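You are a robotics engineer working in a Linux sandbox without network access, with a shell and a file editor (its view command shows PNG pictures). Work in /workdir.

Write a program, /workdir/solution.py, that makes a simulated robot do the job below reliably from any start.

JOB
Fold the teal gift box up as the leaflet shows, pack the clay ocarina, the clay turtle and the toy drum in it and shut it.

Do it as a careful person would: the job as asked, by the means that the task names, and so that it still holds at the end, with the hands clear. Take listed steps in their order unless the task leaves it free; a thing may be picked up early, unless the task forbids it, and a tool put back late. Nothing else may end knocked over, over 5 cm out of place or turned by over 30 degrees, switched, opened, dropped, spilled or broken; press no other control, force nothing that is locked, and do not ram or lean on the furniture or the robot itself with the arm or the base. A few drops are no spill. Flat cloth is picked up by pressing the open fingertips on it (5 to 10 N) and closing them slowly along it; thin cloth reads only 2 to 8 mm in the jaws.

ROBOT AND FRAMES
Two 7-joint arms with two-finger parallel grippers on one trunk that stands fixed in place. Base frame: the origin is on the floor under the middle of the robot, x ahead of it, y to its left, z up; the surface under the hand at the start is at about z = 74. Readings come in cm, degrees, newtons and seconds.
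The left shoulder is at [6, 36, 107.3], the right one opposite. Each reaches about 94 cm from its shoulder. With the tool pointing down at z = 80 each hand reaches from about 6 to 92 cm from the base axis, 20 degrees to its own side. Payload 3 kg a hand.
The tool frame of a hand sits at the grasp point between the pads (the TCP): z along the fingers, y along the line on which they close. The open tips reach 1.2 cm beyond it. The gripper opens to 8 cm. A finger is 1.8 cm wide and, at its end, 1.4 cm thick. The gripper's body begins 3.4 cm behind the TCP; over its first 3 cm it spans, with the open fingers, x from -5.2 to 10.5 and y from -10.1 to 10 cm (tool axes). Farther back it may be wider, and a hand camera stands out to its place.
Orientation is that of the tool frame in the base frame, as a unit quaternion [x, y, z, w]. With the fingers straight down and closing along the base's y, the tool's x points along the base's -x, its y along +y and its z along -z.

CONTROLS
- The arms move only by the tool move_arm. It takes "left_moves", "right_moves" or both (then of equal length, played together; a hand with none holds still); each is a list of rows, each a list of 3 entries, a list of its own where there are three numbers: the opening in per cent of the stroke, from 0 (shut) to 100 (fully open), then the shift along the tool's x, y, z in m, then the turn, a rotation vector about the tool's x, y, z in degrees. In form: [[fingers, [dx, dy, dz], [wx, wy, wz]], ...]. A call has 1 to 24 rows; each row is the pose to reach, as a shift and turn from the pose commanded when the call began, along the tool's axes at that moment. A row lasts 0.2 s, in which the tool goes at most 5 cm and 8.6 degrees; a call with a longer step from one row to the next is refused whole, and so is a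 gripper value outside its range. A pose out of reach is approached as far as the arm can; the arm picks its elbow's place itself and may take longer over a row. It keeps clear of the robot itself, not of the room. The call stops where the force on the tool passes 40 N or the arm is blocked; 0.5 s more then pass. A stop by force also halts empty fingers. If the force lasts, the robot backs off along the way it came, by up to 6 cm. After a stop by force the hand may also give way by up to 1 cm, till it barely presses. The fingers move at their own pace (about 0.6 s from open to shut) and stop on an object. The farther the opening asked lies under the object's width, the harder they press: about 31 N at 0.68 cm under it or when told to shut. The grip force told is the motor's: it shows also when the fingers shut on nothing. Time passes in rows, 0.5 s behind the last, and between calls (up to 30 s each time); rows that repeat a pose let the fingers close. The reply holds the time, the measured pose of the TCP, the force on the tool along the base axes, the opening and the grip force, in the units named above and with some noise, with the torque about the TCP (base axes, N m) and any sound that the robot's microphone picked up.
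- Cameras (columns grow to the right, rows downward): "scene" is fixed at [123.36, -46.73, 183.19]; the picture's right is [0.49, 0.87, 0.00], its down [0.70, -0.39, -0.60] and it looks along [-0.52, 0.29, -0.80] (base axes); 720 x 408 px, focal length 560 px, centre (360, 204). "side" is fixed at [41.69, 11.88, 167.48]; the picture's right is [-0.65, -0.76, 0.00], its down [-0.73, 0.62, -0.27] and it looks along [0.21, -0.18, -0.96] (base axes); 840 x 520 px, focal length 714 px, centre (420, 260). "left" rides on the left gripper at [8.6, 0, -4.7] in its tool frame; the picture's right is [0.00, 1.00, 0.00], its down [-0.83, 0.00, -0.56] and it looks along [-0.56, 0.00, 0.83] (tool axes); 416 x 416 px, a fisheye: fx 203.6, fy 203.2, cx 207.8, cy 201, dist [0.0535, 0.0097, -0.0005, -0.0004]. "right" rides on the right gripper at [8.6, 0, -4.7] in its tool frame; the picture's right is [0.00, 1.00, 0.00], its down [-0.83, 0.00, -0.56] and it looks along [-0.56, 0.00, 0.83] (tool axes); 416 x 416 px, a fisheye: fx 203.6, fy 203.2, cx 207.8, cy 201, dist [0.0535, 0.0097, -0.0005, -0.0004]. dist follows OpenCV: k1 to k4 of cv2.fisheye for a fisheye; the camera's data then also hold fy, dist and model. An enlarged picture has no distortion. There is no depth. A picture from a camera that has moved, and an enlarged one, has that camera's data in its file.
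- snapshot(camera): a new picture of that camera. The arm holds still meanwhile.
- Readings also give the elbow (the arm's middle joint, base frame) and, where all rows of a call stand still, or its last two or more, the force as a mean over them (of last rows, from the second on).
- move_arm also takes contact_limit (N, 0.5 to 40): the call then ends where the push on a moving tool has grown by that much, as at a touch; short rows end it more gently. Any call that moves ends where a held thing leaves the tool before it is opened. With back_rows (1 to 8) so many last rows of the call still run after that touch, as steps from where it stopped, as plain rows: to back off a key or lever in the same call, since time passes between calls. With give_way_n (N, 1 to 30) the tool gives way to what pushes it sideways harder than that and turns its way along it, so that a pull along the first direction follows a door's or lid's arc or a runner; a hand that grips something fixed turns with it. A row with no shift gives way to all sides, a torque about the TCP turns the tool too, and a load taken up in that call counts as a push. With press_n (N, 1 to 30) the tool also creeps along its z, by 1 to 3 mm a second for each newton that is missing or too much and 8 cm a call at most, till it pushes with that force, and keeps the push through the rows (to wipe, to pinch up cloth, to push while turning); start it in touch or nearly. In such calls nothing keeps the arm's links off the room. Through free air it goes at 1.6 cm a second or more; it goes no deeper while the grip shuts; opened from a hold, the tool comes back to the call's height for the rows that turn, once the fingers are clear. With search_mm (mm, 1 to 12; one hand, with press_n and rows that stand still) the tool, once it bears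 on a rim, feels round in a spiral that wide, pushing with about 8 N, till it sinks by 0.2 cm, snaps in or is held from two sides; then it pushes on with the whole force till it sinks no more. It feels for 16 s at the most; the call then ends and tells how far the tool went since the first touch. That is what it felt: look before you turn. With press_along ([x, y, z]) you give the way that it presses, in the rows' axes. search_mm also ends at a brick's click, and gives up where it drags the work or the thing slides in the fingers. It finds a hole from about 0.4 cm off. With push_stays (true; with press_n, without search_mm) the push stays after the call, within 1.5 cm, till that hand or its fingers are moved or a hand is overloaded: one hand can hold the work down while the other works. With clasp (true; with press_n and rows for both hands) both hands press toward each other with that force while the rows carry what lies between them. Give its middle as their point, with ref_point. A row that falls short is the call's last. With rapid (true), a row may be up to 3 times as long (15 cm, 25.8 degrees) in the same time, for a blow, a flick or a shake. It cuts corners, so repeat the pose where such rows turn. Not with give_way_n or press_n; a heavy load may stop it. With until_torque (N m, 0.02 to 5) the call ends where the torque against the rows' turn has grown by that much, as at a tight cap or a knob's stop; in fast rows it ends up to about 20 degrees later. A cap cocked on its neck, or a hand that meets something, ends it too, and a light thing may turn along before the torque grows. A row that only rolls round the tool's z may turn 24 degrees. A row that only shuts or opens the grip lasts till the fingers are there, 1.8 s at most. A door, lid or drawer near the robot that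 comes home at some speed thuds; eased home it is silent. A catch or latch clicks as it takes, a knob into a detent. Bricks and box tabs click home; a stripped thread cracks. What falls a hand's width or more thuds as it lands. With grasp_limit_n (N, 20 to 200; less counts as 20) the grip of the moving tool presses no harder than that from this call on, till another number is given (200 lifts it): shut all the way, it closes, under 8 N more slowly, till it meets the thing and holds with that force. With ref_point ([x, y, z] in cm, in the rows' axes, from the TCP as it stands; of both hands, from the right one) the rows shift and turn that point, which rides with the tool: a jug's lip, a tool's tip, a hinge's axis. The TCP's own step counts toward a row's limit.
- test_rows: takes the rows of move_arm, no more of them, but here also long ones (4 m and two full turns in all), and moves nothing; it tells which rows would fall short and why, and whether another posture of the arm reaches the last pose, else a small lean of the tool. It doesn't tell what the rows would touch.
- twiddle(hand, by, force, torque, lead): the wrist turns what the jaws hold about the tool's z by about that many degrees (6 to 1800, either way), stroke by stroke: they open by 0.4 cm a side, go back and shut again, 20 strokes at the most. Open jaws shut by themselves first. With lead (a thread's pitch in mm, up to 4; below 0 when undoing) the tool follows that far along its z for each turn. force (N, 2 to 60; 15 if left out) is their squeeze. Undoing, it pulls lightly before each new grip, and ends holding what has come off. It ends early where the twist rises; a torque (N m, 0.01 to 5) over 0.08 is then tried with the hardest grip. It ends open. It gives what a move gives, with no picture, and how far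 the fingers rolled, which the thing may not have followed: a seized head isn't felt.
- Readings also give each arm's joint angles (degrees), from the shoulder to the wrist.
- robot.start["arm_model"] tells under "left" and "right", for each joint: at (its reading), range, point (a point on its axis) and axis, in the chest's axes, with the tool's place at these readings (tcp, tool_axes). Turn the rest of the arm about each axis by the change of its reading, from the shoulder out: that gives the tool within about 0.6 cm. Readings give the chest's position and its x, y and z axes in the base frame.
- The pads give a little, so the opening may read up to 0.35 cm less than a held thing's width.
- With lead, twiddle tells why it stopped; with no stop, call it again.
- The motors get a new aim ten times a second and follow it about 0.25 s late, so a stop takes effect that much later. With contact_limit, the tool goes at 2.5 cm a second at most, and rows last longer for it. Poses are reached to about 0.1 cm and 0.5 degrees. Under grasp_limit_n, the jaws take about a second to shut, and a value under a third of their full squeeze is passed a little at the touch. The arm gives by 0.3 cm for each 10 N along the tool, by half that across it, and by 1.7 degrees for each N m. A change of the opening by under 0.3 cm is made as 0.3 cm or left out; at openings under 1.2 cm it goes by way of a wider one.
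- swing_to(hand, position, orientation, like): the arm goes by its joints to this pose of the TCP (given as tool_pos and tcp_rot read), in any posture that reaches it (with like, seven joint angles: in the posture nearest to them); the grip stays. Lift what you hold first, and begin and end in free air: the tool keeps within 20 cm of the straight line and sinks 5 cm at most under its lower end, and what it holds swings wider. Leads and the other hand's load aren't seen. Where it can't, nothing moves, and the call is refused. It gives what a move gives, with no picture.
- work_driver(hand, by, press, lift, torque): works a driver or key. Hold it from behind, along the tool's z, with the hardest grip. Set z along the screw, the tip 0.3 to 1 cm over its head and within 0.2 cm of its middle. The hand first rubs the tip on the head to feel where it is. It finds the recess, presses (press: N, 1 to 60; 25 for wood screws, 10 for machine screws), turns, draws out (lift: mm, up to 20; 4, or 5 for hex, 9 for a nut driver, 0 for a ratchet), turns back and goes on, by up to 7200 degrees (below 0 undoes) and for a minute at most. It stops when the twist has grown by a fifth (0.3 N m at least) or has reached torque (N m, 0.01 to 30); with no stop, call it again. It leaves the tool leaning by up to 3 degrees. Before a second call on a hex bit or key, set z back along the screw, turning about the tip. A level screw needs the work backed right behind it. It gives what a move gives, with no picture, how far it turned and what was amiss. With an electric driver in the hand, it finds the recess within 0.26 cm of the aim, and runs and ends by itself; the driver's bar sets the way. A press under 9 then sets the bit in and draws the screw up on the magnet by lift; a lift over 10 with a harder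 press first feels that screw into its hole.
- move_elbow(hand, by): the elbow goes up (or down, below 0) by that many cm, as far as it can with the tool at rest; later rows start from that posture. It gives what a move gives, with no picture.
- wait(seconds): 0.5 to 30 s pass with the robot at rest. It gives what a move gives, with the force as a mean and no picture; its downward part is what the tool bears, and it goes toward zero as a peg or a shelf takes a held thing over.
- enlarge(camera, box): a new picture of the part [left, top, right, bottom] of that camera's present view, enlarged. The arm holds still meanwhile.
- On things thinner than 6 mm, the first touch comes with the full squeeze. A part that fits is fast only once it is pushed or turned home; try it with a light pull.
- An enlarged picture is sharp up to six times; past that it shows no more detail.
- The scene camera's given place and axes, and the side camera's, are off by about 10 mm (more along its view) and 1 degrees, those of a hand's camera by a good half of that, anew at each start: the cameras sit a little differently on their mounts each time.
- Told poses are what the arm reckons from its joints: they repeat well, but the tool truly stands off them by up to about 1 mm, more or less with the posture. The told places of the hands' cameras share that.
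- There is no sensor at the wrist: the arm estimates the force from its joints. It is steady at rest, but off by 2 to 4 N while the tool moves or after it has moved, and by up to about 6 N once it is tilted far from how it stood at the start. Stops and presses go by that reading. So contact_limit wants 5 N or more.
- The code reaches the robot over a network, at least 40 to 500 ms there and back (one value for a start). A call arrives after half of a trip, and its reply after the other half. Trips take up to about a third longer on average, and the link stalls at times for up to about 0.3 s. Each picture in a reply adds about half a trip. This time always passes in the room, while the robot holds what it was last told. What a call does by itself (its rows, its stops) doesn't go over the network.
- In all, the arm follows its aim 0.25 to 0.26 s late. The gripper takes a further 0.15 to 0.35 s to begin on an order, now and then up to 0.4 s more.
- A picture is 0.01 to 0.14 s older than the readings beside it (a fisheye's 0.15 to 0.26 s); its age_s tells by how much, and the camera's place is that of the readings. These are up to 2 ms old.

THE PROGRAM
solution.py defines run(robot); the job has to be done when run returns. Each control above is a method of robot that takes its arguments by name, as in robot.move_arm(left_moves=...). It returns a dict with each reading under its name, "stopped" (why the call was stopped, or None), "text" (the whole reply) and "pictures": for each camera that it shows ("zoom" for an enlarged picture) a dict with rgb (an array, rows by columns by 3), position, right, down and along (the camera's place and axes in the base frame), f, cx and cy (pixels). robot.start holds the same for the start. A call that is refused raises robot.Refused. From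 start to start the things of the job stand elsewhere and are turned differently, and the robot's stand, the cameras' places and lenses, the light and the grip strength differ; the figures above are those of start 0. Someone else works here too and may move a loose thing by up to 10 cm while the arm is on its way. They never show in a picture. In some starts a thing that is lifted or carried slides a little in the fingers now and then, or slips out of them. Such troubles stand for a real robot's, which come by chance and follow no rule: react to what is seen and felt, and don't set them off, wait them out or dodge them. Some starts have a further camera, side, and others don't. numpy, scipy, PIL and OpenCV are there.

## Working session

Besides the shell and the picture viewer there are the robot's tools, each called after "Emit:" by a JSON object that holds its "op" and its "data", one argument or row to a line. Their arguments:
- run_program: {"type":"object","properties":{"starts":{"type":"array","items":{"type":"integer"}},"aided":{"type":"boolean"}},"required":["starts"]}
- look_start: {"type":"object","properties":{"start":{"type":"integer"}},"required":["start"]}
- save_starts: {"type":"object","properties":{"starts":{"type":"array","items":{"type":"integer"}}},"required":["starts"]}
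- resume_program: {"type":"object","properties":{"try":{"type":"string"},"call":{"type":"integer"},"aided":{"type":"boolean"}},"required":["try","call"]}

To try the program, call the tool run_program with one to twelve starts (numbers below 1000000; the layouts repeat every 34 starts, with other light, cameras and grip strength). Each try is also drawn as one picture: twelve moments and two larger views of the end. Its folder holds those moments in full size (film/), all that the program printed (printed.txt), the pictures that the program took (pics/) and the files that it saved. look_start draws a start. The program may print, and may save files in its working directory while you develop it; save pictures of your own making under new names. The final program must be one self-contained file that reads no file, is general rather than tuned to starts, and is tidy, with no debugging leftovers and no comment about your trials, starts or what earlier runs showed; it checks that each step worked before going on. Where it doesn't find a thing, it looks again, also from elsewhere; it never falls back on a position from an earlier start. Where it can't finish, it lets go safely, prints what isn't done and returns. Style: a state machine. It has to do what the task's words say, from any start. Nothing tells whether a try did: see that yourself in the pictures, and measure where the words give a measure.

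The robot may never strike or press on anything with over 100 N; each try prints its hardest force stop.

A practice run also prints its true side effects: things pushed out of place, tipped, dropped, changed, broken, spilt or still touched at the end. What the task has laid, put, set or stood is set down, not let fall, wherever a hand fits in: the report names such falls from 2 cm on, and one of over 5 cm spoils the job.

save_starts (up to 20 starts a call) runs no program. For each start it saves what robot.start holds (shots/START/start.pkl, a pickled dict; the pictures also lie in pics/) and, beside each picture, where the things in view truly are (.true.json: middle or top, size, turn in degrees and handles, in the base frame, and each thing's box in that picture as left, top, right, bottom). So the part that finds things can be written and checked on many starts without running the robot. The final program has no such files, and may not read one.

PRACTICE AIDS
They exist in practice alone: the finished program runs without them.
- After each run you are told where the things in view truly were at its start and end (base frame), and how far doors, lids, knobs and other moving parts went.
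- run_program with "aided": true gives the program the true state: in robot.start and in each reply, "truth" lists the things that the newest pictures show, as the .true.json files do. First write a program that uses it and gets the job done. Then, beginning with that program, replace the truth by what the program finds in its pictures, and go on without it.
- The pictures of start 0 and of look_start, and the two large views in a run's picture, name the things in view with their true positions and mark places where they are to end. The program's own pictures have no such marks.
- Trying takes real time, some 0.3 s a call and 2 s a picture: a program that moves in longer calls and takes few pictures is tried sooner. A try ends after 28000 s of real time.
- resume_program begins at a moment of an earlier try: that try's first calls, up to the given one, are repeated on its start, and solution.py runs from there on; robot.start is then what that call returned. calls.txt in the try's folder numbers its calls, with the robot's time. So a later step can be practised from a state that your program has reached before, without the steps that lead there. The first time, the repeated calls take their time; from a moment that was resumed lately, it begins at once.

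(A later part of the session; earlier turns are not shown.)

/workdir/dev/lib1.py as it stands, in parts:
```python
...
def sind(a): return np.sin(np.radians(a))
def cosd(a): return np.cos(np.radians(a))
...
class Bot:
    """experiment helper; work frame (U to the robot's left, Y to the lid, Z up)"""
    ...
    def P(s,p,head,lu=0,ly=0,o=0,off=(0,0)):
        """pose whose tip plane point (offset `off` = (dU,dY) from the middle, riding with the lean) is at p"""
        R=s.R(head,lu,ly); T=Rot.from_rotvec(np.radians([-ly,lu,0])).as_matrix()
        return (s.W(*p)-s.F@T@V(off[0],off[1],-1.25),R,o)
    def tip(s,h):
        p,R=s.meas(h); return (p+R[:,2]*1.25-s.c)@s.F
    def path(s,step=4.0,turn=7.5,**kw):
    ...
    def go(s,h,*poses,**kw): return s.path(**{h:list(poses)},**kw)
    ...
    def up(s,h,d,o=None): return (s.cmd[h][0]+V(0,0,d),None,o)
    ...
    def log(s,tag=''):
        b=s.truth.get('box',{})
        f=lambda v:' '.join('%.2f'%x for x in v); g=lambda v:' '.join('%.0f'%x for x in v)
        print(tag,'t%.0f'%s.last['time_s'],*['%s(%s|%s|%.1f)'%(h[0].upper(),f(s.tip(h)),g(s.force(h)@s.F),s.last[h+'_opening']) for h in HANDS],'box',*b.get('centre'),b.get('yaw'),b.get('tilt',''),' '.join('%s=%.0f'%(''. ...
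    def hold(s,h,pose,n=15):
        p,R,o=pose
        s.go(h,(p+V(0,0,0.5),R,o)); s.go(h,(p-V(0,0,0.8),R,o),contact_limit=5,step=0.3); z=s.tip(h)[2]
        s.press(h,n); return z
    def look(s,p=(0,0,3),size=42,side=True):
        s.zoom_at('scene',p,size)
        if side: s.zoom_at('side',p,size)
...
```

```bash
cd /workdir; cat dev/lib1.py; echo ------; cat dev/f2.py; echo ------; cat dev/f3.py; echo -----; cat dev/f4.py
```

```text
import numpy as np, json, cv2
from scipy.spatial.transform import Rotation as Rot
np.set_printoptions(precision=2, suppress=True, linewidth=200)
def rz(a): return Rot.from_euler('z',a,degrees=True).as_matrix()
def V(*a): return np.array(a,float)
def sind(a): return np.sin(np.radians(a))
def cosd(a): return np.cos(np.radians(a))
LOG=open('log.txt','w',buffering=1)
def print(*a): LOG.write(' '.join(str(x) for x in a)+'\n')
HANDS=('left','right'); SG={'left':1,'right':-1}
class Bot:
    """experiment helper; work frame (U to the robot's left, Y to the lid, Z up)"""
    def __init__(s,robot):
        s.r=robot; s.last=robot.start; s.cmd={}; s.op={}; s.truth={}; s.unsure={}; s.cams=dict(robot.start.get('pictures') or {})
        for h in HANDS:
            s.cmd[h]=s.meas(h); s.op[h]=min(8.0,s.last[h+'_opening'])
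        s.take(robot.start)
        if 'scene' not in s.cams or 'box' not in s.truth: s.cams['scene']=s.snap('scene')
        s.frame()
    def meas(s,h): return V(*s.last[h+'_tool_pos']),Rot.from_quat(s.last[h+'_tcp_rot']).as_matrix()
    def force(s,h): return V(*s.last[h+'_contact_force'])
    def take(s,r):
        if 'left_tool_pos' in r: s.last=r
        s.fresh=set()
        for t in r.get('truth',[]):
            n=t['name'].replace('teal gift box ','').replace('teal gift ',''); s.truth[n]=t; s.fresh.add(n)
        return r
    def angles(s): return {n:t['now'] for n,t in s.truth.items() if 'now' in t and n in s.fresh and abs(t['now'])>0.5}
    def snap(s,c): return s.take(s.r.snapshot(camera=c))['pictures'][c]
    def zoom(s,c,box): return s.take(s.r.enlarge(camera=c,box=[int(round(b)) for b in box]))['pictures']['zoom']
    def zoom_at(s,c,p,size):
        if c not in s.cams: s.cams[c]=s.snap(c)
        cam=s.cams[c]; d=s.W(*p)-cam['position']; z=d@cam['along']
        u=cam['cx']+cam['f']*(d@cam['right'])/z; v=cam['cy']+cam['f']*(d@cam['down'])/z
        H,W=cam['rgb'].shape[:2]; hw=size/2*cam['f']/z; hh=hw*H/W
        u=np.clip(u,hw,W-hw); v=np.clip(v,hh,H-hh)
        return s.zoom(c,[u-hw,v-hh,u+hw,v+hh])
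    def frame(s):
        b=s.truth['box']; F=rz(b['yaw'])
        if F[1,0]<0: F[:,0]*=-1
        s.c,s.F=V(b['centre'][0],b['centre'][1],74.0),F
    def W(s,*p): return s.c+s.F@V(*p)
    def R(s,head,lu=0,ly=0):
        """tool x toward heading `head` (0=+U, 90=+Y); top of the hand leans by lu toward +U and ly toward +Y"""
        T=Rot.from_rotvec(np.radians([-ly,lu,0])).as_matrix()
        x=s.F@T@V(cosd(head),sind(head),0); z=s.F@T@V(0,0,-1)
        return np.c_[x,np.cross(z,x),z]
    def P(s,p,head,lu=0,ly=0,o=0,off=(0,0)):
        """pose whose tip plane point (offset `off` = (dU,dY) from the middle, riding with the lean) is at p"""
        R=s.R(head,lu,ly); T=Rot.from_rotvec(np.radians([-ly,lu,0])).as_matrix()
        return (s.W(*p)-s.F@T@V(off[0],off[1],-1.25),R,o)
    def tip(s,h):
        p,R=s.meas(h); return (p+R[:,2]*1.25-s.c)@s.F
    def path(s,step=4.0,turn=7.5,**kw):
        ways={h:kw.pop(h) for h in HANDS if h in kw}
        n=len(next(iter(ways.values())))
        rows={h:[] for h in ways}; cur={h:(s.cmd[h][0],s.cmd[h][1],s.op[h]) for h in ways}
        for i in range(n):
            k=1; tg={}
            for h in ways:
                w=ways[h][i]; w=[c if x is None else x for x,c in zip(list(w)+[None]*(3-len(w)),cur[h])]
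                tg[h]=(V(*w[0]),w[1],w[2])
                k=max(k,int(np.ceil(np.linalg.norm(tg[h][0]-cur[h][0])/step-1e-6)),int(np.ceil(np.degrees(Rot.from_matrix(cur[h][1].T@tg[h][1]).magnitude())/turn-1e-6)))
            for h in ways:
                rv=Rot.from_matrix(cur[h][1].T@tg[h][1]).as_rotvec()
                for j in range(1,k+1):
                    t=j/k
                    rows[h].append((cur[h][0]+(tg[h][0]-cur[h][0])*t,cur[h][1]@Rot.from_rotvec(rv*t).as_matrix(),cur[h][2]+(tg[h][2]-cur[h][2])*t))
                cur[h]=tg[h]
        N=len(next(iter(rows.values())))
        for a in range(0,N,24):
            args={}; p00={h:s.cmd[h][0] for h in rows}
            for h in rows:
                p0,R0=s.cmd[h]
                args[h+'_moves']=[[float(np.clip(o/8*100,0,100)),(R0.T@(p-p0)/100).tolist(),np.degrees(Rot.from_matrix(R0.T@R).as_rotvec()).tolist()] for p,R,o in rows[h][a:a+24]]
            r=s.take(s.r.move_arm(**args,**kw))
            for h in rows:
                p,R,o=rows[h][a:a+24][-1]; s.op[h]=o
                if r['stopped'] or 'press_n' in kw or h+' hand out of reach' in r['text']:
                    soft='press_n' in kw or 'as much' in (r['stopped'] or '')
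                    keep=soft and Rot.from_matrix(R.T@s.meas(h)[1]).magnitude()<0.03
                    s.cmd[h]=(s.meas(h)[0],R if keep else s.meas(h)[1]); s.unsure[h]=True
                else:
                    s.cmd[h]=(p,R)
                    if s.unsure.get(h) and np.linalg.norm(s.force(h))<4 and np.linalg.norm(p-p00[h])>1:
                        s.cmd[h]=(s.meas(h)[0],R); s.unsure[h]=False
                e=np.linalg.norm(s.meas(h)[0]-s.cmd[h][0])
                if e>0.6: print('  SHORT',h,'%.2f'%e)
            ex=[l for l in r['text'].split('\n') if not l.startswith(('time_s','left_','right_','chest','left joints','right joints','stopped in','stops so far')) and l.strip()]
            if ex and not r['stopped'] and 'press_n' not in kw: print('  TEXT',str(ex)[:260])
            if r['stopped']:
                if 'as much' not in r['stopped']: print('STOP',r['stopped'][:170])
                return r
        return r
    def go(s,h,*poses,**kw): return s.path(**{h:list(poses)},**kw)
    def both(s,fn,params,**kw): return s.path(**{h:[fn(SG[h],a) for a in params] for h in HANDS},**kw)
    def up(s,h,d,o=None): return (s.cmd[h][0]+V(0,0,d),None,o)
    def press(s,h,n,stay=True):
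        return s.path(**{h:[(None,)]*4},press_n=n,push_stays=stay,press_along=(s.cmd[h][1].T@V(0,0,-1)).tolist())
    def log(s,tag=''):
        b=s.truth.get('box',{})
        f=lambda v:' '.join('%.2f'%x for x in v); g=lambda v:' '.join('%.0f'%x for x in v)
        print(tag,'t%.0f'%s.last['time_s'],*['%s(%s|%s|%.1f)'%(h[0].upper(),f(s.tip(h)),g(s.force(h)@s.F),s.last[h+'_opening']) for h in HANDS],'box',*b.get('centre'),b.get('yaw'),b.get('tilt',''),' '.join('%s=%.0f'%(''.join(w[0] for w in n.split()),a) for n,a in sorted(s.angles().items())))
    def hold(s,h,pose,n=15):
        p,R,o=pose
        s.go(h,(p+V(0,0,0.5),R,o)); s.go(h,(p-V(0,0,0.8),R,o),contact_limit=5,step=0.3); z=s.tip(h)[2]
        s.press(h,n); return z
    def look(s,p=(0,0,3),size=42,side=True):
        s.zoom_at('scene',p,size)
        if side: s.zoom_at('side',p,size)
OTHER={'left':'right','right':'left'}
------
def slide(B):
    P=B.P
    B.path(left=[B.up('left',4),P((20,0,20),90)],right=[B.up('right',4),P((0,0,15),90,o=8)])
    B.go('right',P((0,0,1),90,o=8)); B.go('right',P((0,0,-0.5),90,o=8),contact_limit=5,step=0.3)
    B.press('right',8,False)
    p,R=B.cmd['right']
    B.path(right=[(p+V(-4.4,0,0),rz(-1.3)@R,8)],step=0.5,press_n=8)
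    B.go('right',B.up('right',3)); B.frame(); B.log('slid')
def start_panel(B,h,hinge,length,y,hold_u,top=54,hy=None):
    P=B.P; s=SG[h]; g=OTHER[h]; hy=y if hy is None else hy
    H=lambda z:P((-s*hold_u,hy,z),90+90*s,-s*8,0,2)
    T=lambda u,z,roll=0:P((s*u,y,z),90,s*roll,0,0,(-s*1.25,0))
    B.path(**{h:[T(hinge+length+2,8),T(hinge+length+0.7,2)],g:[H(8),H(2)]})
    z=B.hold(g,H(0.4),18); B.log('held %.2f'%z)
    B.go(h,T(hinge+length+0.5,0.03))
    B.go(h,T(hinge+length-1,0.03),contact_limit=5,step=0.15); B.log('edge')
    e=abs(B.tip(h)[0])-1.25; hinge=e-length
    def A(a):
        r=length+np.interp(a,[0,30,70],[-0.25,-0.3,-0.6])
        return T(hinge+r*cosd(a)+0.15*sind(a),0.18+r*sind(a)-0.15*cosd(a),np.interp(a,[10,50],[0,15]))
    B.go(h,A(0)); B.log('push')
    for a0,a1 in ((0,15),(15,30),(30,top)):
        B.go(h,*[A(a) for a in np.arange(a0+3,a1+1,3)]); B.log('a%d'%a1)
    B.go(h,T(hinge+length+0.5,3.5,15),T(hinge+length+2,8,5)); B.go(g,B.up(g,6)); B.log('let go'); B.frame()
def overfold(B,hinge,length,y,tops):
    P=B.P
    def S(s,u,z,off=0.9): return P((s*u,y,z),90-90*s,s*8,0,0,(-s*off,0))
    B.both(lambda s,a:S(s,*a),[(hinge+length+2,8),(hinge+length+0.5,1.2)])
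    def C(s,a):
        r=np.interp(a,[20,50,90,150],[length-0.3,length-0.8,3.3,2.6])
        return S(s,hinge+r*cosd(a)+0.15*sind(a),0.15+r*sind(a)-0.15*cosd(a)-np.interp(a,[20,50,70],[0.6,0.4,0]),np.interp(a,[130,170],[0.9,0.7]))
    B.both(C,np.arange(20,61,5)); B.log('c60')
    B.both(C,np.arange(65,91,5)); B.log('c90')
    for top in tops:
        B.both(C,np.linspace(90,top,12)); B.log('c%d'%top)
        if top==tops[-1]: B.look((0,y,3))
        B.both(C,np.linspace(top,60,16)); B.log('back')
        if top!=tops[-1]: B.both(C,np.linspace(60,90,4))
    B.both(lambda s,a:S(s,*a),[(hinge+4,4),(hinge+6,12)]); B.log('end'); B.frame(); B.look((0,y,3))
def run(robot):
    B=Bot(robot)
    slide(B)
    start_panel(B,'right',7.65,5.1,0,3.5)
    start_panel(B,'left',7.65,5.1,0,3.5)
    overfold(B,7.65,5.1,0,(130,150,160,170,178))
------
def grip_side(B,g,y=0,z=2.6,roll=20):
    P=B.P; s=SG[g]
    G=lambda a,o,dz=0:P((s*(7.65+z*sind(a)),y,0.15+z*cosd(a)+dz),90,s*a,0,o)
    B.go(g,G(8,5,9),G(8,5),); B.go(g,G(8,0),G(8,0),grasp_limit_n=30); B.log('gripped')
    B.go(g,G(roll,0,-0.1),turn=4); B.log('rolled')
    return lambda:(B.go(g,G(8,0),turn=4),B.go(g,G(8,4)),B.go(g,G(8,4,8)))
def ear(B,h,e):
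    P=B.P; s=SG[h]; z=2.6; lean=8
    def E(fi,fo,dz=0):
        fi=V(s*fi[0],e*fi[1]); fo=V(s*fo[0],e*fo[1]); m=(fi+fo)/2; d=(fo-fi)*e
        head=np.degrees(np.arctan2(d[1],d[0]))-90*s
        return P((m[0],m[1],z+dz),head,s*lean,0,np.linalg.norm(d)-1.3)
    way=[((5.9,3),(11,10.3)),((6.65,3),(9.3,10.3)),((6.65,2.5),(7,10.6)),((6.65,2),(5,10)),((6.4,0.5),(4.4,8.2)),((6,-2),(4.4,5.6)),((6,-3.5),(5.2,4.2)),((6,-4.5),(6,3.4))]
    B.go(h,E(*way[0],6),E(*way[0]))
    for i,w in enumerate(way[1:]):
        B.go(h,E(*w),step=0.8,turn=4); B.log('w%d'%(i+1))
    if e<0: B.look()
    B.go(h,*[E(*w) for w in way[-2:2:-1]],step=1.5); B.log('back')
    B.go(h,E(*way[3],5)); B.log('up')
def run(robot):
    B=Bot(robot); P=B.P
    for h in ('right','left'):
        g=OTHER[h]; s=SG[h]
        B.go(h,P((s*14,0,12),90-90*s,s*15,0,0))
        B.go(g,P((-s*14,0,12),90,-s*8,0,5))
        release=grip_side(B,g)
        ear(B,h,1); ear(B,h,-1)
        B.go(h,P((s*16,0,12),90-90*s,s*15,0,0))
        release(); B.log('released'); B.frame()
    B.go('right',P((-18,0,14),90,0,0,0)); B.look()
-----
def run(robot):
    B=Bot(robot); P=B.P
    H=lambda z:P((2.5,16.5,z),90,6,6,5)
    def T(y,z,roll=0,o=0,pad=False): return P((0,y,z),180,0,-roll,o,(0,o/2+(0 if pad else 1.25)))
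    B.path(left=[H(10),H(2)],right=[T(-19,12),T(-18.6,2)])
    B.hold('left',H(0.5),18); B.log('held')
    B.go('right',T(-18.3,0.0)); B.go('right',T(-17,0.0),contact_limit=5,step=0.15); B.log('edge')
    e=B.tip('right')[1]+1.25; d=e+17.72
    def A(th,psi,res=0,roll=0,o=0):
        a=th+psi; r=5.0; b=max(a,90)
        return T(d-7.16-5.3*cosd(th)-r*cosd(a)-0.15*sind(a)+res*cosd(b),0.15+5.3*sind(th)+r*sind(a)-0.15*cosd(a)-res*sind(b),roll,o)
    keys=[(0,0,0,0,0),(0,15,0,0,0),(0,36,0,3,0),(0,52,0.5,10,0),(0,66,1.5,16,0),(12,66,1.5,18,0),(25,66,1.5,20,0),(45,66,1.4,20,1),(70,66,1.3,20,3),(90,66,1.2,20,3.8),(91,83,0.6,20,3.8)]
    B.go('right',A(*keys[0])); B.log('push')
    for k0,k1 in zip(keys,keys[1:]):
        n=int(max(abs(k1[0]-k0[0])*2,abs(k1[1]-k0[1]))/4)+1
        B.go('right',*[A(*(V(*k0)+(V(*k1)-V(*k0))*t)) for t in np.linspace(0,1,n+1)[1:]]); B.log(str(k1[:2]))
        if k1[:2] in ((90,66),): B.look((0,-6,4),36,False)
    for y,z,roll,o in ((-3.7,4.8,14,3.8),(-3.8,3.6,8,3.6),(-4.0,2.4,0,3.4),(-4.6,1.6,0,2.8)):
        B.go('right',T(y+d,z,roll,o,True),step=0.5,turn=3); B.log('down %.1f %.1f'%(y,z))
    B.look((0,-6,4),36,False)
    for o in (2.2,1.6,1.2,0.9,0.6):
        r=B.go('right',P((0,-7.36+o/2+d if o>1 else -6.83+d,1.6),180,0,0,o),(None,)); B.log('o%.1f g%.0f'%(o,r['right_grasp_force']))
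    B.go('right',(None,None,3),(None,)); B.go('right',B.up('right',8)); B.log('open')
    B.go('left',B.up('left',8)); B.log('free')
    B.path(left=[P((18,8,14),90)],right=[P((-18,-4,14),90)]); B.look()
```

```bash
cd /workdir; ls runs; ls runs/019_start2 runs/019_start2/pics | head -40; ls v dev; cat runs/019_start2/log.txt; cat lg.sh last.sh mont.py
```

```text
003_start25
004_start25
005_start25
006_start25
007_start25
008_start25
009_start25
010_start25
011_start25
012_start2
013_start2
014_start2
015_start2
016_start2
017_start2
018_start2
019_start2
runs/019_start2:
calls.txt
film
film.png
log.txt
pics
printed.txt
solution.py

runs/019_start2/pics:
145_scene.json
145_scene.png
164_zoom.json
164_zoom.png
171_zoom.json
171_zoom.png
182_zoom.json
182_zoom.png
183_side.json
183_side.png
184_zoom.json
184_zoom.png
dev:
e1.py
e2.py
e3.py
e4.py
e5.py
e6.py
e7.py
e8.py
f1.py
f2.py
f3.py
f4.py
lib0.py
lib1.py
rect.py
tops.py

v:
a.png
b.png
held t194 L(2.41 16.40 0.59|2 2 17|5.0) R(0.04 -19.85 2.12|0 -1 2|0.0) box 56.3 -3.8 74.2 91.0 0 lbe=83 lfe=84 rbe=83 rlw=1
edge t196 L(2.39 16.41 0.59|1 2 17|5.0) R(0.10 -19.22 0.11|0 -1 0|0.0) box 56.3 -3.9 74.2 91.0 0 lbe=83 lfe=84 rbe=83 rlw=1
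push t197 L(2.37 16.43 0.59|1 3 17|5.0) R(-0.07 -19.11 0.05|1 -7 1|0.0) box 56.3 -4.0 74.2 91.0 0 lbe=83 lfe=84 rbe=83 rlw=1
(0, 15) t198 L(2.36 16.43 0.59|0 2 16|5.0) R(-0.14 -18.97 1.34|0 -6 0|0.0) box 56.2 -4.0 74.4 91.0 2 bw=2 fw=3 iw=1 lbe=83 lfe=84 rbe=83 rlw=1 wt=1
(0, 36) t200 L(2.36 16.44 0.58|1 3 18|5.0) R(-0.18 -18.35 3.10|-0 -8 0|0.0) box 56.2 -4.0 74.2 91.0 0 fw=8 iw=10 lbe=83 lfe=84 rbe=83 rlw=1 wt=10
(0, 52) t202 L(2.36 16.44 0.58|0 3 16|5.0) R(-0.17 -17.47 3.66|-1 -8 5|0.0) box 56.2 -4.0 74.2 91.0 0 iw=18 lfe=84 rbe=83 rfe=85 rlw=1 wt=28
(0, 66) t203 L(2.36 16.44 0.58|0 3 17|5.0) R(-0.15 -16.14 2.99|0 -5 4|0.0) box 56.2 -4.0 74.2 91.0 0 iw=25 lfe=84 rbe=83 rfe=85 rlw=1 wt=35
(12, 66) t205 L(2.36 16.44 0.58|0 3 17|5.0) R(-0.06 -14.96 4.29|-1 -3 1|0.0) box 56.2 -4.0 74.2 91.0 0 fw=10 iw=24 lfe=84 rbe=83 rfe=85 rlw=1 wt=38
(25, 66) t207 L(2.36 16.43 0.58|0 3 17|5.0) R(-0.03 -13.56 5.46|-2 -4 2|0.0) box 56.2 -4.0 74.4 91.0 2 bw=2 fw=14 iw=24 lfe=84 rbe=83 rfe=85 rlw=1 wt=51
(45, 66) t210 L(2.36 16.45 0.56|1 3 18|5.0) R(-0.02 -11.61 6.64|-1 -4 3|0.9) box 56.2 -4.0 75.1 91.0 7 bw=6 fw=16 iw=22 lbe=83 lfe=84 l=1 rbe=83 rfe=85 rlw=1 wt=80
(70, 66) t213 L(2.36 16.45 0.56|0 3 18|5.0) R(0.06 -9.24 6.85|1 -1 2|3.0) box 56.2 -4.0 74.2 91.0 0 fw=3 iw=14 lfe=84 rbe=83 rfe=85 rlw=1 wt=80
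(90, 66) t216 L(2.36 16.45 0.56|0 3 17|5.0) R(0.04 -6.98 6.18|-2 -1 6|3.7) box 56.2 -4.0 74.2 91.0 0 iw=19 lfe=84 rbe=83 rfe=85 rlw=1 rs=75 wt=99
(91, 83) t218 L(2.36 16.45 0.57|1 4 17|5.0) R(0.10 -5.78 5.02|-1 1 6|3.7) box 56.2 -4.0 74.2 91.0 0 iw=21 lfe=84 ls=82 rbe=83 rfe=85 rlw=1 rs=75 wt=116
down -3.7 4.8 t219 L(2.36 16.45 0.56|1 3 17|5.0) R(0.05 -5.73 4.40|1 1 3|3.7) box 56.2 -4.0 74.2 91.0 0 iw=20 lfe=84 ls=82 rbe=83 rfe=85 rlw=1 rs=75 wt=122
down -3.8 3.6 t220 L(2.36 16.44 0.57|-0 3 16|5.0) R(0.01 -5.78 3.31|1 0 3|3.7) box 56.3 -4.0 74.2 91.0 0 iw=20 lfe=88 ls=82 rbe=83 rfe=88 rlw=1 rs=75 wt=131
down -4.0 2.4 t221 L(2.36 16.44 0.56|0 3 17|5.0) R(0.06 -5.84 2.32|1 -1 2|3.4) box 56.3 -4.0 74.2 91.0 0 fw=1 iw=20 lfe=94 ls=82 rbe=83 rfe=94 rlw=1 rs=75 wt=139
down -4.6 1.6 t222 L(2.36 16.44 0.56|0 4 17|5.0) R(0.06 -6.15 1.59|1 0 4|2.8) box 56.3 -4.0 74.2 91.0 0 iw=19 lfe=100 ls=82 rbe=83 rfe=100 rlw=1 rs=75 wt=148
o2.2 g1 t224 L(2.36 16.44 0.57|0 4 18|5.0) R(0.06 -6.47 1.55|2 -1 3|2.2) box 56.3 -4.0 74.2 91.0 0 fw=3 iw=19 lfe=103 ls=81 rbe=83 rfe=102 rlw=1 rs=75 wt=148
o1.6 g1 t225 L(2.36 16.44 0.56|1 4 18|5.0) R(0.02 -6.78 1.55|1 0 3|1.6) box 56.3 -4.0 74.2 91.0 0 fw=3 iw=18 lfe=102 ls=81 rbe=83 rfe=102 rlw=1 rs=75 wt=149
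o1.2 g0 t227 L(2.36 16.44 0.56|0 4 17|5.0) R(0.03 -6.90 1.52|2 -0 2|1.2) box 56.3 -4.0 74.2 91.0 0 fw=2 iw=18 lfe=102 ls=81 rbe=83 rfe=102 rlw=1 rs=75 wt=150
o0.9 g1 t228 L(2.36 16.44 0.57|0 4 18|5.0) R(-0.00 -7.05 1.50|1 -0 2|0.9) box 56.3 -4.0 74.2 91.0 0 fw=2 iw=18 lfe=102 ls=81 rbe=83 rfe=102 rlw=1 rs=75 wt=150
o0.6 g1 t230 L(2.36 16.44 0.56|1 4 17|5.0) R(-0.00 -7.04 1.53|1 -1 2|0.6) box 56.3 -4.0 74.2 91.0 0 fw=2 iw=17 lfe=103 ls=80 rbe=83 rfe=102 rlw=1 rs=75 wt=151
open t232 L(2.35 16.43 0.56|1 3 17|5.0) R(-0.02 -6.99 9.48|2 -1 -0|3.0) box 56.3 -4.0 74.2 91.0 0 fw=4 iw=10 lfe=85 rbe=83 rfe=85 rlw=1 wt=90
free t233 L(2.44 16.48 7.77|-1 -0 -1|5.0) R(-0.00 -7.07 9.44|2 0 0|3.0) box 56.2 -4.0 74.2 91.0 0 fw=4 iw=10 lfe=85 ls=80 rbe=83 rfe=85 rlw=1 rs=75 wt=89
#!/bin/bash
# lg.sh 'regex of angle keys to drop' [L|R hand to drop]
./last.sh 200 | sed -E "s/ ($1)=-?[0-9]+//g; s/${2:-Q}\([^)]*\) //"
#!/bin/bash
# prints the log of the newest run
d=$(ls -d runs/* | sort -V | tail -${2:-1} | head -1); echo $d; tail -${1:-80} $d/log.txt | cut -c1-${3:-260}
import sys,cv2,numpy as np
# usage: mont.py out cols scale files...
out,cols,scale=sys.argv[1],int(sys.argv[2]),float(sys.argv[3])
ims=[cv2.imread(f) for f in sys.argv[4:]]
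ims=[cv2.resize(i,None,fx=scale,fy=scale,interpolation=cv2.INTER_AREA if scale<1 else cv2.INTER_CUBIC) for i in ims]
H=max(i.shape[0] for i in ims);W=max(i.shape[1] for i in ims)
rows=(len(ims)+cols-1)//cols
M=np.zeros((rows*H,cols*W,3),np.uint8)
for k,i in enumerate(ims):
    y,x=(k//cols)*H,(k%cols)*W
    M[y:y+i.shape[0],x:x+i.shape[1]]=i
    cv2.putText(M,'/'.join(sys.argv[4+k].split('/')[-3:])[-34:],(x+3,y+12),0,0.4,(0,255,255),1)
cv2.imwrite(out,M)
```

View /workdir/start0/pics/000_scene.png

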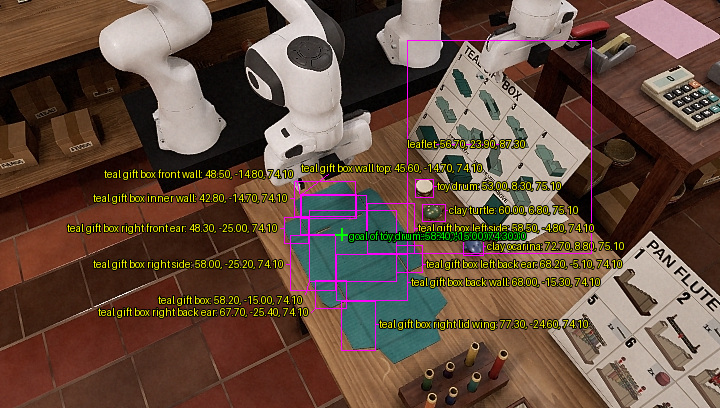

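```bash
cd /workdir; python3 mont.py v/a.png 2 0.8 runs/019_start2/pics/164_zoom.png runs/019_start2/pics/171_zoom.png runs/019_start2/pics/182_zoom.png runs/019_start2/pics/184_zoom.png; tail -5 runs/019_start2/calls.txt | cut -c1-200; ls pics | head; cat runs/019_start2/printed.txt | head -30
```

```text
147 233.2 s move_arm
148 236.7 s move_arm
149 236.8 s enlarge
150 237.0 s snapshot
151 237.1 s enlarge
```

View /workdir/v/a.png

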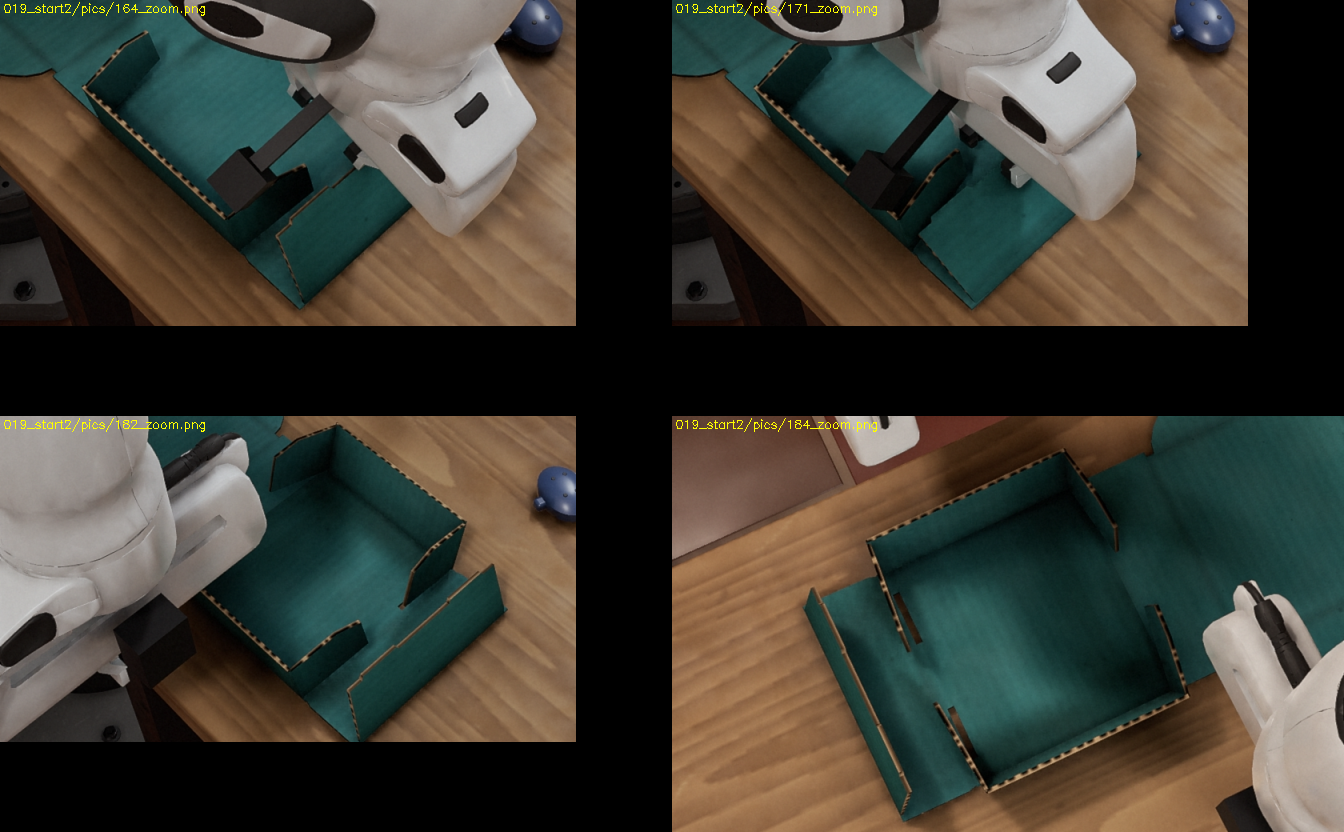

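```bash
cd /workdir
cat > dev/f5.py <<'E'
def run(robot):
    B=Bot(robot); P=B.P
    H=lambda z:P((2.5,16.5,z),90,6,6,5)
    def T(y,z,roll=0,o=0,u=0,lu=0): return P((u,y,z),180,lu,-roll,o,(0,o/2+1.25))
    B.path(left=[H(10),H(2)],right=[T(-19,12),T(-18.6,2)])
    B.hold('left',H(0.5),22); B.log('held')
    B.go('right',T(-18.3,0.0)); B.go('right',T(-17,0.0),contact_limit=5,step=0.15); B.log('edge')
    e=B.tip('right')[1]+1.25; d=e+17.72
    def A(psi):
        r=np.interp(psi,[0,36,66,100],[5.2,5.0,4.2,3.6])
        return T(d-12.45-r*cosd(psi)-0.15*sind(psi),0.15+r*sind(psi)-0.15*cosd(psi),np.interp(psi,[15,60,100],[0,15,10]))
    B.go('right',A(0)); B.log('push')
    for a0,a1 in ((0,36),(36,66),(66,99)):
        B.go('right',*[A(a) for a in np.arange(a0+3,a1+1,3)]); B.log('a%d'%a1)
    B.go('right',T(-17,4,10),T(-17,9)); B.log('free')
    G=lambda y,z,o,ly=0:P((0,y+d,z),180,0,ly,o)
    B.go('right',G(-13.6,9,8),G(-13.6,2.4,8)); B.log('straddle')
    B.go('right',*[G(-12.6-(o/8),2.4,o) for o in np.arange(7.5,0.9,-0.5)]); B.log('closing')
    r=B.go('right',G(-12.6,2.4,0),G(-12.6,2.4,0),grasp_limit_n=30); B.log('grip %.0f'%r['right_grasp_force'])
    def C(th,o=0):
        ly=np.interp(th,[0,30,90],[0,10,15]); b=np.interp(th,[0,20,70,90],[0,0.25,0.25,0])
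        return G(-7.16-5.11*cosd(th)-np.interp(th,[0,90],[0.33,0])+b+2.25*sind(ly),0.15+5.11*sind(th)+2.25*cosd(ly),o,ly)
    for a0,a1 in ((0,15),(15,30),(30,60),(60,87)):
        B.go('right',*[C(a) for a in np.arange(a0+3,a1+1,3)]); B.log('c%d'%a1)
    B.look((0,-6,4),36,False)
    B.go('right',*[G(-7-(o/2),7.6,o) for o in (1,2,3,4,5,6,7,8)],G(-11,13,8)); B.log('released')
    B.go('left',B.up('left',9)); B.go('right',G(-18,13,5.5)); B.log('up'); B.look()
E
cat dev/lib1.py dev/f5.py > solution.py
```

```text
(no output)
```

Emit:
{"op": "resume_program", "data": {
  "try": "016_start2",
  "call": 115,
  "aided": true
}}

```text
start 2: the program ran to its end; ended at 229 s after 26 calls; force stops 0; side effects: none; picture: runs/020_start2/film.png
truly, at the start (base frame, cm): teal gift box middle [59.5, -3.9, 74.1], turned 91.0 degrees; clay ocarina middle [64.4, 14.5, 75.1], turned -19.0 degrees; teal gift box inside top [59.3, -3.9, 74.3], turned 91.0 degrees; clay turtle middle [65.9, 21.5, 75.1], turned 170.0 degrees; toy drum middle [43.8, 14.4, 75.1], turned 152.0 degrees; leaflet middle [59.8, 38.0, 87.3], turned 5.0 degrees; teal gift box left back ear middle [50.0, -14.4, 74.1], turned to 0.0 degrees (shut 90.0, open 0.0); teal gift box left side middle [59.7, -14.1, 74.1], turned to -0.0 degrees (shut 90.0, open 0.0); teal gift box back wall middle [49.7, -4.2, 74.1], turned to -0.0 degrees (shut 90.0, open 0.0); teal gift box left lid wing middle [40.5, -13.5, 74.1], turned to 0.0 degrees (shut 90.0, open 0.0); teal gift box lid middle [40.5, -4.4, 74.1], turned to 0.0 degrees (shut 90.0, open 0.0); teal gift box left front ear middle [69.5, -13.9, 74.1], turned to -0.0 degrees (shut 90.0, open 0.0); teal gift box right back ear middle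 [49.5, 6.0, 74.1], turned to 0.0 degrees (shut 90.0, open 0.0); teal gift box front wall middle [69.2, -3.7, 74.1], turned to -0.0 degrees (shut 90.0, open 0.0); teal gift box lid flap middle [31.8, -4.6, 74.1], turned to 0.0 degrees (shut 90.0, open 0.0); teal gift box right lid wing middle [40.0, 4.7, 74.1], turned to 0.0 degrees (shut 90.0, open 0.0)
truly, at the end (base frame, cm): teal gift box middle [56.3, -3.9, 74.2], turned 91.0 degrees; clay ocarina middle [64.4, 14.5, 75.1], turned -19.0 degrees; teal gift box inside top [56.1, -3.9, 74.3], turned 91.0 degrees; clay turtle middle [65.9, 21.5, 75.1], turned 170.0 degrees; toy drum middle [43.8, 14.4, 75.1], turned 152.0 degrees; teal gift box inner wall middle [67.9, -3.8, 80.5], turned to 11.8 degrees (shut 90.0, open 0.0); teal gift box lid middle [37.4, -4.2, 74.1], turned to 0.0 degrees (shut 90.0, open 0.0); teal gift box right back ear middle [49.1, 1.5, 77.3], turned to 83.3 degrees (shut 90.0, open 0.0); teal gift box right lid wing middle [36.9, 5.0, 74.2], turned to 1.3 degrees (shut 90.0, open 0.0); teal gift box back wall middle [46.6, -4.1, 74.2], turned to -0.0 degrees (shut 90.0, open 0.0); teal gift box wall top middle [67.5, -3.8, 77.7], turned to 30.9 degrees (shut 90.0, open 0.0); teal gift box left back ear middle [49.2, -9.3, 77.1], turned to 83.0 degrees (shut 90.0, open 0.0); teal gift box lid flap middle [28.6, -4.3, 74.2], turned to 0.0 degrees (shut 90.0, open 0.0); teal gift box front wall middle [65.4, -3.8, 75.8], turned to 39.6 degrees (shut 90.0, open 0.0); teal gift box left lid wing middle [37.2, -13.3, 74.2], turned to 0.1 degrees (shut 90.0, open 0.0); teal gift box right front ear middle [63.3, 1.6, 77.4], turned to 85.0 degrees (shut 90.0, open 0.0)
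truly, parts that move: teal gift box left back ear turns from 90 (shut) to 0 (open) degrees: 0 at the start, 0 to 83.1 on the way, 83 at the end; teal gift box left side turns from 90 (shut) to 0 (open) degrees: -0 at the start, -0 to 81.8 on the way, 81.8 at the end; teal gift box back wall turns from 90 (shut) to 0 (open) degrees: -0 at the start, -0.1 to 4 on the way, -0 at the end; teal gift box left lid wing turns from 90 (shut) to 0 (open) degrees: 0 at the start, 0 to 0.1 on the way, 0.1 at the end; teal gift box lid turns from 90 (shut) to 0 (open) degrees: 0 at the start, 0 to 0.1 on the way, 0 at the end; teal gift box left front ear turns from 90 (shut) to 0 (open) degrees: -0 at the start, -0 to 88.2 on the way, 84.6 at the end; teal gift box right back ear turns from 90 (shut) to 0 (open) degrees: 0 at the start, 0 to 83.3 on the way, 83.3 at the end; teal gift box front wall turns from 90 (shut) to 0 (open) degrees: -0 at the start, -0 to 83.4 on the way, 39.6 at the end
```

```bash
cd /workdir; ./lg.sh 'lbe|rbe|rlw' L
```

```text
runs/020_start2
held t193 R(0.07 -19.84 2.07|-0 -1 2|0.0) box 56.3 -3.8 74.2 91.0 0 lfe=84
edge t196 R(0.04 -19.19 0.09|-1 -1 0|0.0) box 56.3 -3.8 74.2 91.0 0 lfe=84
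push t197 R(0.03 -19.18 0.02|1 -4 0|0.0) box 56.3 -3.8 74.2 91.0 0 lfe=84
a36 t200 R(-0.11 -18.38 3.06|-1 -8 1|0.0) box 56.3 -3.9 74.2 91.0 0 fw=5 iw=12 lfe=84 wt=13
a66 t202 R(0.04 -15.75 3.67|1 -3 2|0.0) box 56.3 -3.9 74.2 91.0 0 fw=2 iw=28 lfe=84 rfe=85 wt=37
a99 t205 R(0.07 -13.50 3.71|-1 -4 3|0.0) box 56.3 -3.9 74.2 91.0 0 iw=28 lfe=84 rfe=85 wt=68
free t207 R(-0.04 -18.19 8.91|1 -1 1|0.0) box 56.3 -3.9 74.2 91.0 0 fw=1 iw=13 rfe=85 wt=32
straddle t209 R(0.07 -13.84 2.36|1 0 1|8.0) box 56.3 -3.9 74.2 91.0 0 fw=1 iw=13 lfe=84 rfe=85 wt=32
closing t214 R(0.08 -13.09 2.36|1 -2 1|1.0) box 56.3 -3.9 74.2 91.0 0 fw=4 iw=20 lfe=84 rfe=85 wt=52
grip 29 t215 R(0.14 -12.72 2.33|0 2 1|0.3) box 56.4 -3.9 74.2 91.0 0 fw=3 iw=28 lfe=84 rfe=85 wt=58
c15 t217 R(0.09 -12.36 3.74|2 -3 -0|0.3) box 56.4 -4.0 74.5 91.0 3 bw=2 fw=9 iw=25 lfe=84 rfe=85 wt=59
c30 t218 R(0.06 -11.73 5.08|1 -7 0|0.3) box 56.3 -4.0 74.7 91.0 4 bw=4 fw=19 iw=18 lfe=84 rfe=85 wt=60
c60 t221 R(0.06 -9.49 6.84|3 -5 -1|0.3) box 56.4 -4.0 74.3 91.0 1 bw=1 fw=58 iw=10 lfe=84 rfe=85 wt=34
c87 t224 R(0.08 -7.22 7.42|1 -5 0|0.3) box 56.4 -4.0 74.3 91.0 1 bw=1 fw=83 iw=4 lfe=88 rfe=88 rs=75 wt=18
released t227 R(0.15 -11.28 13.00|-0 -1 0|8.0) box 56.4 -4.0 74.2 91.0 0 fw=40 iw=12 rfe=85 wt=31
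up t229 R(0.10 -18.27 12.94|0 1 1|5.5) box 56.3 -3.9 74.2 91.0 0 fw=40 iw=12 rfe=85 wt=31
```

```bash
cd /workdir; tail -3 runs/020_start2/calls.txt
cat > dev/f6.py <<'E'
def run(robot):
    B=Bot(robot); P=B.P
    def H(o,dz=0,a=0): return P((7.65+(3.2+dz)*sind(a),4.0,3.3+dz),90,a,22,o)
    B.go('left',H(5,9,5),H(5,0,5)); r=B.go('left',H(0,0,2),H(0,0,2),grasp_limit_n=60); B.log('held %.0f'%r['left_grasp_force'])
    def T(y,z,o=4.6): return P((-3,y,z),180,-10,0,o,(0,o/2+1.25))
    B.go('right',T(-15,12),T(-14,7.3))
    for y,z in ((-11,7.6),(-9,8),(-6,7.9),(-3.5,7),(-3,5.8),(-3,4.5),(-3.2,3.2),(-3.6,2.1)):
        B.go('right',T(y,z),step=0.5); B.log('%.1f %.1f'%(y,z))
    B.look((0,-6,4),36,False)
    for o in (3.6,2.8,2.0,1.6,1.2,0.8,0):
        r=B.go('right',P((-3,-6.83,2.1),180,-10,0,o),(None,),grasp_limit_n=30); B.log('o%.1f g%.0f'%(o,r['right_grasp_force']))
    B.go('right',(None,None,3),(None,)); B.log('open'); B.go('right',B.up('right',9))
    B.go('left',H(4,0,2),(None,)); B.go('left',H(4,9,2)); B.log('free')
    B.path(left=[P((18,8,14),90)],right=[P((-18,-4,14),90)]); B.look(); B.log('end')
E
cat dev/lib1.py dev/f6.py > solution.py
```

```text
139 228.9 s enlarge
140 229.1 s snapshot
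141 229.3 s enlarge
```

Emit:
{"op": "resume_program", "data": {
  "try": "020_start2",
  "call": 141,
  "aided": true
}}

```text
start 2: the program ran to its end; ended at 268 s after 28 calls; force stops 0; side effects: none; picture: runs/021_start2/film.png
truly, at the start (base frame, cm): teal gift box middle [59.5, -3.9, 74.1], turned 91.0 degrees; clay ocarina middle [64.4, 14.5, 75.1], turned -19.0 degrees; teal gift box inside top [59.3, -3.9, 74.3], turned 91.0 degrees; clay turtle middle [65.9, 21.5, 75.1], turned 170.0 degrees; toy drum middle [43.8, 14.4, 75.1], turned 152.0 degrees; leaflet middle [59.8, 38.0, 87.3], turned 5.0 degrees; teal gift box left back ear middle [50.0, -14.4, 74.1], turned to 0.0 degrees (shut 90.0, open 0.0); teal gift box left side middle [59.7, -14.1, 74.1], turned to -0.0 degrees (shut 90.0, open 0.0); teal gift box back wall middle [49.7, -4.2, 74.1], turned to -0.0 degrees (shut 90.0, open 0.0); teal gift box left lid wing middle [40.5, -13.5, 74.1], turned to 0.0 degrees (shut 90.0, open 0.0); teal gift box lid middle [40.5, -4.4, 74.1], turned to 0.0 degrees (shut 90.0, open 0.0); teal gift box left front ear middle [69.5, -13.9, 74.1], turned to -0.0 degrees (shut 90.0, open 0.0); teal gift box right back ear middle [49.5, 6.0, 74.1], turned to 0.0 degrees (shut 90.0, open 0.0); teal gift box front wall middle [69.2, -3.7, 74.1], turned to -0.0 degrees (shut 90.0, open 0.0); teal gift box lid flap middle [31.8, -4.6, 74.1], turned to 0.0 degrees (shut 90.0, open 0.0); teal gift box right lid wing middle [40.0, 4.7, 74.1], turned to 0.0 degrees (shut 90.0, open 0.0)
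truly, at the end (base frame, cm): teal gift box middle [56.2, -3.8, 74.2], turned 91.0 degrees; clay ocarina middle [64.4, 14.5, 75.1], turned -19.0 degrees; teal gift box inside top [56.1, -3.8, 74.3], turned 91.0 degrees; clay turtle middle [65.9, 21.5, 75.1], turned 170.0 degrees; toy drum middle [43.8, 14.4, 75.1], turned 152.0 degrees; teal gift box left side middle [56.3, -11.5, 76.7], turned to 88.6 degrees (shut 90.0, open 0.0); teal gift box right side middle [56.1, 3.9, 76.7], turned to 88.6 degrees (shut 90.0, open 0.0); teal gift box right back ear middle [49.0, 1.0, 76.8], turned to 83.2 degrees (shut 90.0, open 0.0); teal gift box left front ear middle [63.1, -8.5, 76.8], turned to 89.6 degrees (shut 90.0, open 0.0); teal gift box right lid wing middle [36.9, 5.1, 74.2], turned to 1.3 degrees (shut 90.0, open 0.0); teal gift box wall top middle [63.1, -3.7, 79.3], turned to 77.2 degrees (shut 90.0, open 0.0); teal gift box left back ear middle [49.1, -8.8, 76.8], turned to 82.9 degrees (shut 90.0, open 0.0); teal gift box inner wall middle [62.7, -3.7, 76.9], turned to 101.8 degrees (shut 90.0, open 0.0); teal gift box front wall middle [63.4, -3.7, 76.7], turned to 89.6 degrees (shut 90.0, open 0.0); teal gift box right front ear middle [63.0, 1.1, 76.8], turned to 89.6 degrees (shut 90.0, open 0.0); teal gift box back wall middle [46.5, -3.9, 74.2], turned to -0.0 degrees (shut 90.0, open 0.0)
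truly, parts that move: teal gift box left back ear turns from 90 (shut) to 0 (open) degrees: 0 at the start, 0 to 83.1 on the way, 82.9 at the end; teal gift box left side turns from 90 (shut) to 0 (open) degrees: -0 at the start, -0 to 90.1 on the way, 88.6 at the end; teal gift box back wall turns from 90 (shut) to 0 (open) degrees: -0 at the start, -0.1 to 4 on the way, -0 at the end; teal gift box left lid wing turns from 90 (shut) to 0 (open) degrees: 0 at the start, 0 to 0.1 on the way, 0.1 at the end; teal gift box lid turns from 90 (shut) to 0 (open) degrees: 0 at the start, 0 to 0.1 on the way, 0 at the end; teal gift box left front ear turns from 90 (shut) to 0 (open) degrees: -0 at the start, -0 to 100.7 on the way, 89.6 at the end; teal gift box right back ear turns from 90 (shut) to 0 (open) degrees: 0 at the start, 0 to 83.3 on the way, 83.2 at the end; teal gift box front wall turns from 90 (shut) to 0 (open) degrees: -0 at the start, -0 to 90.6 on the way, 89.6 at the end
```

```bash
cd /workdir; ./lg.sh 'lbe|rbe|rlw'; d=$(ls -d runs/* | tail -1); cat $d/printed.txt | head; python3 mont.py v/a.png 2 0.8 $d/pics/*zoom.png
```

```text
runs/021_start2
held 29 t233 L(7.85 4.05 3.41|-1 -1 3|0.3) R(0.20 -18.34 12.94|0 1 0|5.5) box 56.2 -3.8 74.2 91.0 0 fw=39 iw=12 lfe=84 ls=81 rfe=85 rs=88 wt=31
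-11.0 7.6 t236 L(7.77 4.00 3.41|-2 -1 1|0.3) R(-2.95 -14.59 7.60|-0 -3 2|4.6) box 56.2 -3.9 74.2 91.0 0 fw=41 iw=15 lfe=84 ls=81 rfe=85 rs=88 wt=39
-9.0 8.0 t238 L(7.76 4.00 3.41|-3 -1 1|0.3) R(-3.01 -12.64 8.05|0 -2 1|4.6) box 56.2 -3.9 74.2 90.0 0 fw=54 iw=16 lfe=84 ls=81 rfe=86 rs=88 wt=42
-6.0 7.9 t240 L(7.77 4.01 3.42|-2 -0 1|0.3) R(-2.94 -9.66 7.94|2 -4 0|4.6) box 56.2 -3.9 74.2 90.0 0 fw=73 iw=18 lfe=86 ls=81 rfe=88 rs=88 wt=47
-3.5 7.0 t242 L(7.76 4.02 3.42|-3 0 1|0.3) R(-2.95 -7.12 7.06|1 -2 3|4.6) box 56.2 -3.9 74.2 90.0 0 fw=90 iw=19 lfe=99 ls=81 rfe=90 rs=88 wt=50
-3.0 5.8 t243 L(7.78 4.07 3.39|-2 1 1|0.3) R(-2.96 -6.66 5.94|1 -4 5|4.5) box 56.1 -4.0 74.2 90.0 0 fw=91 iw=26 lfe=101 ls=84 rfe=90 rs=88 wt=61
-3.0 4.5 t244 L(7.74 4.06 3.39|-4 1 1|0.3) R(-2.98 -6.60 4.82|2 -1 8|4.6) box 56.1 -3.9 74.1 90.0 0 fw=90 iw=31 lfe=94 ls=88 rfe=90 rs=89 wt=82
-3.2 3.2 t246 L(7.78 3.93 3.40|-3 -1 0|0.3) R(-2.96 -6.65 3.28|1 1 5|4.6) box 56.4 -3.7 74.2 91.0 0 fw=90 iw=40 lfe=92 ls=90 rfe=90 rs=90 wt=95
-3.6 2.1 t247 L(7.78 3.96 3.40|-3 -1 0|0.3) R(-2.96 -7.09 2.21|1 2 4|4.6) box 56.4 -3.7 74.2 91.0 0 fw=90 iw=55 lfe=91 ls=90 rfe=90 rs=90 wt=96
o3.6 g1 t248 L(7.78 3.94 3.40|-2 -2 1|0.3) R(-2.92 -6.75 2.07|2 2 2|3.7) box 56.4 -3.7 74.2 92.0 0 fw=90 iw=57 lfe=91 ls=90 rfe=90 rs=90 wt=96
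o2.8 g1 t249 L(7.76 3.94 3.40|-2 -2 1|0.3) R(-2.95 -6.68 2.00|2 2 2|2.8) box 56.5 -3.7 74.2 92.0 1 fw=89 iw=63 lfe=90 ls=90 rfe=90 rs=90 wt=96
o2.0 g4 t251 L(7.75 3.90 3.41|-3 -4 0|0.3) R(-2.94 -6.64 2.02|1 3 0|2.2) box 56.6 -3.7 74.3 92.0 1 fw=89 iw=68 lfe=90 ls=90 rfe=90 rs=90 wt=93
o1.6 g11 t252 L(7.73 3.94 3.42|-2 -3 1|0.3) R(-3.00 -6.71 2.01|2 2 0|1.9) box 56.5 -3.8 74.2 92.0 1 fw=89 iw=78 lfe=90 ls=89 rfe=90 rs=89 wt=86
o1.2 g14 t254 L(7.79 3.94 3.44|-2 -1 3|0.3) R(-3.01 -6.83 2.11|0 1 -0|1.6) box 56.5 -3.7 74.3 92.0 1 bw=1 fw=89 iw=90 lfe=90 ls=88 rfe=90 rs=88 wt=78
o0.8 g6 t256 L(7.89 4.00 3.39|2 -0 5|0.3) R(-2.99 -6.89 2.07|-2 -1 -0|0.9) box 56.3 -3.7 74.2 91.0 1 fw=90 iw=105 lfe=90 ls=88 rfe=90 rs=89 wt=75
o0.0 g29 t257 L(7.86 4.01 3.39|1 0 3|0.3) R(-3.02 -6.89 2.07|-1 -1 -1|0.9) box 56.3 -3.7 74.2 91.0 1 fw=90 iw=105 lfe=90 ls=89 rfe=90 rs=89 wt=75
open t258 L(7.83 4.00 3.39|-1 -2 2|0.3) R(-2.97 -6.85 2.08|0 -1 -1|3.0) box 56.3 -3.8 74.2 91.0 0 fw=90 iw=102 lfe=90 ls=89 rfe=90 rs=89 wt=77
free t263 L(8.13 4.06 12.34|-2 0 1|4.0) R(-2.99 -6.91 11.04|2 -0 0|3.0) box 56.2 -3.8 74.2 91.0 0 fw=90 iw=102 lfe=90 ls=89 rfe=90 rs=89 wt=77
end t267 L(18.01 8.00 14.02|-3 -0 -0|0.0) R(-17.99 -4.07 14.00|2 -1 -0|0.0) box 56.2 -3.8 74.2 91.0 0 fw=90 iw=102 lfe=90 ls=89 rfe=90 rs=89 wt=77
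```

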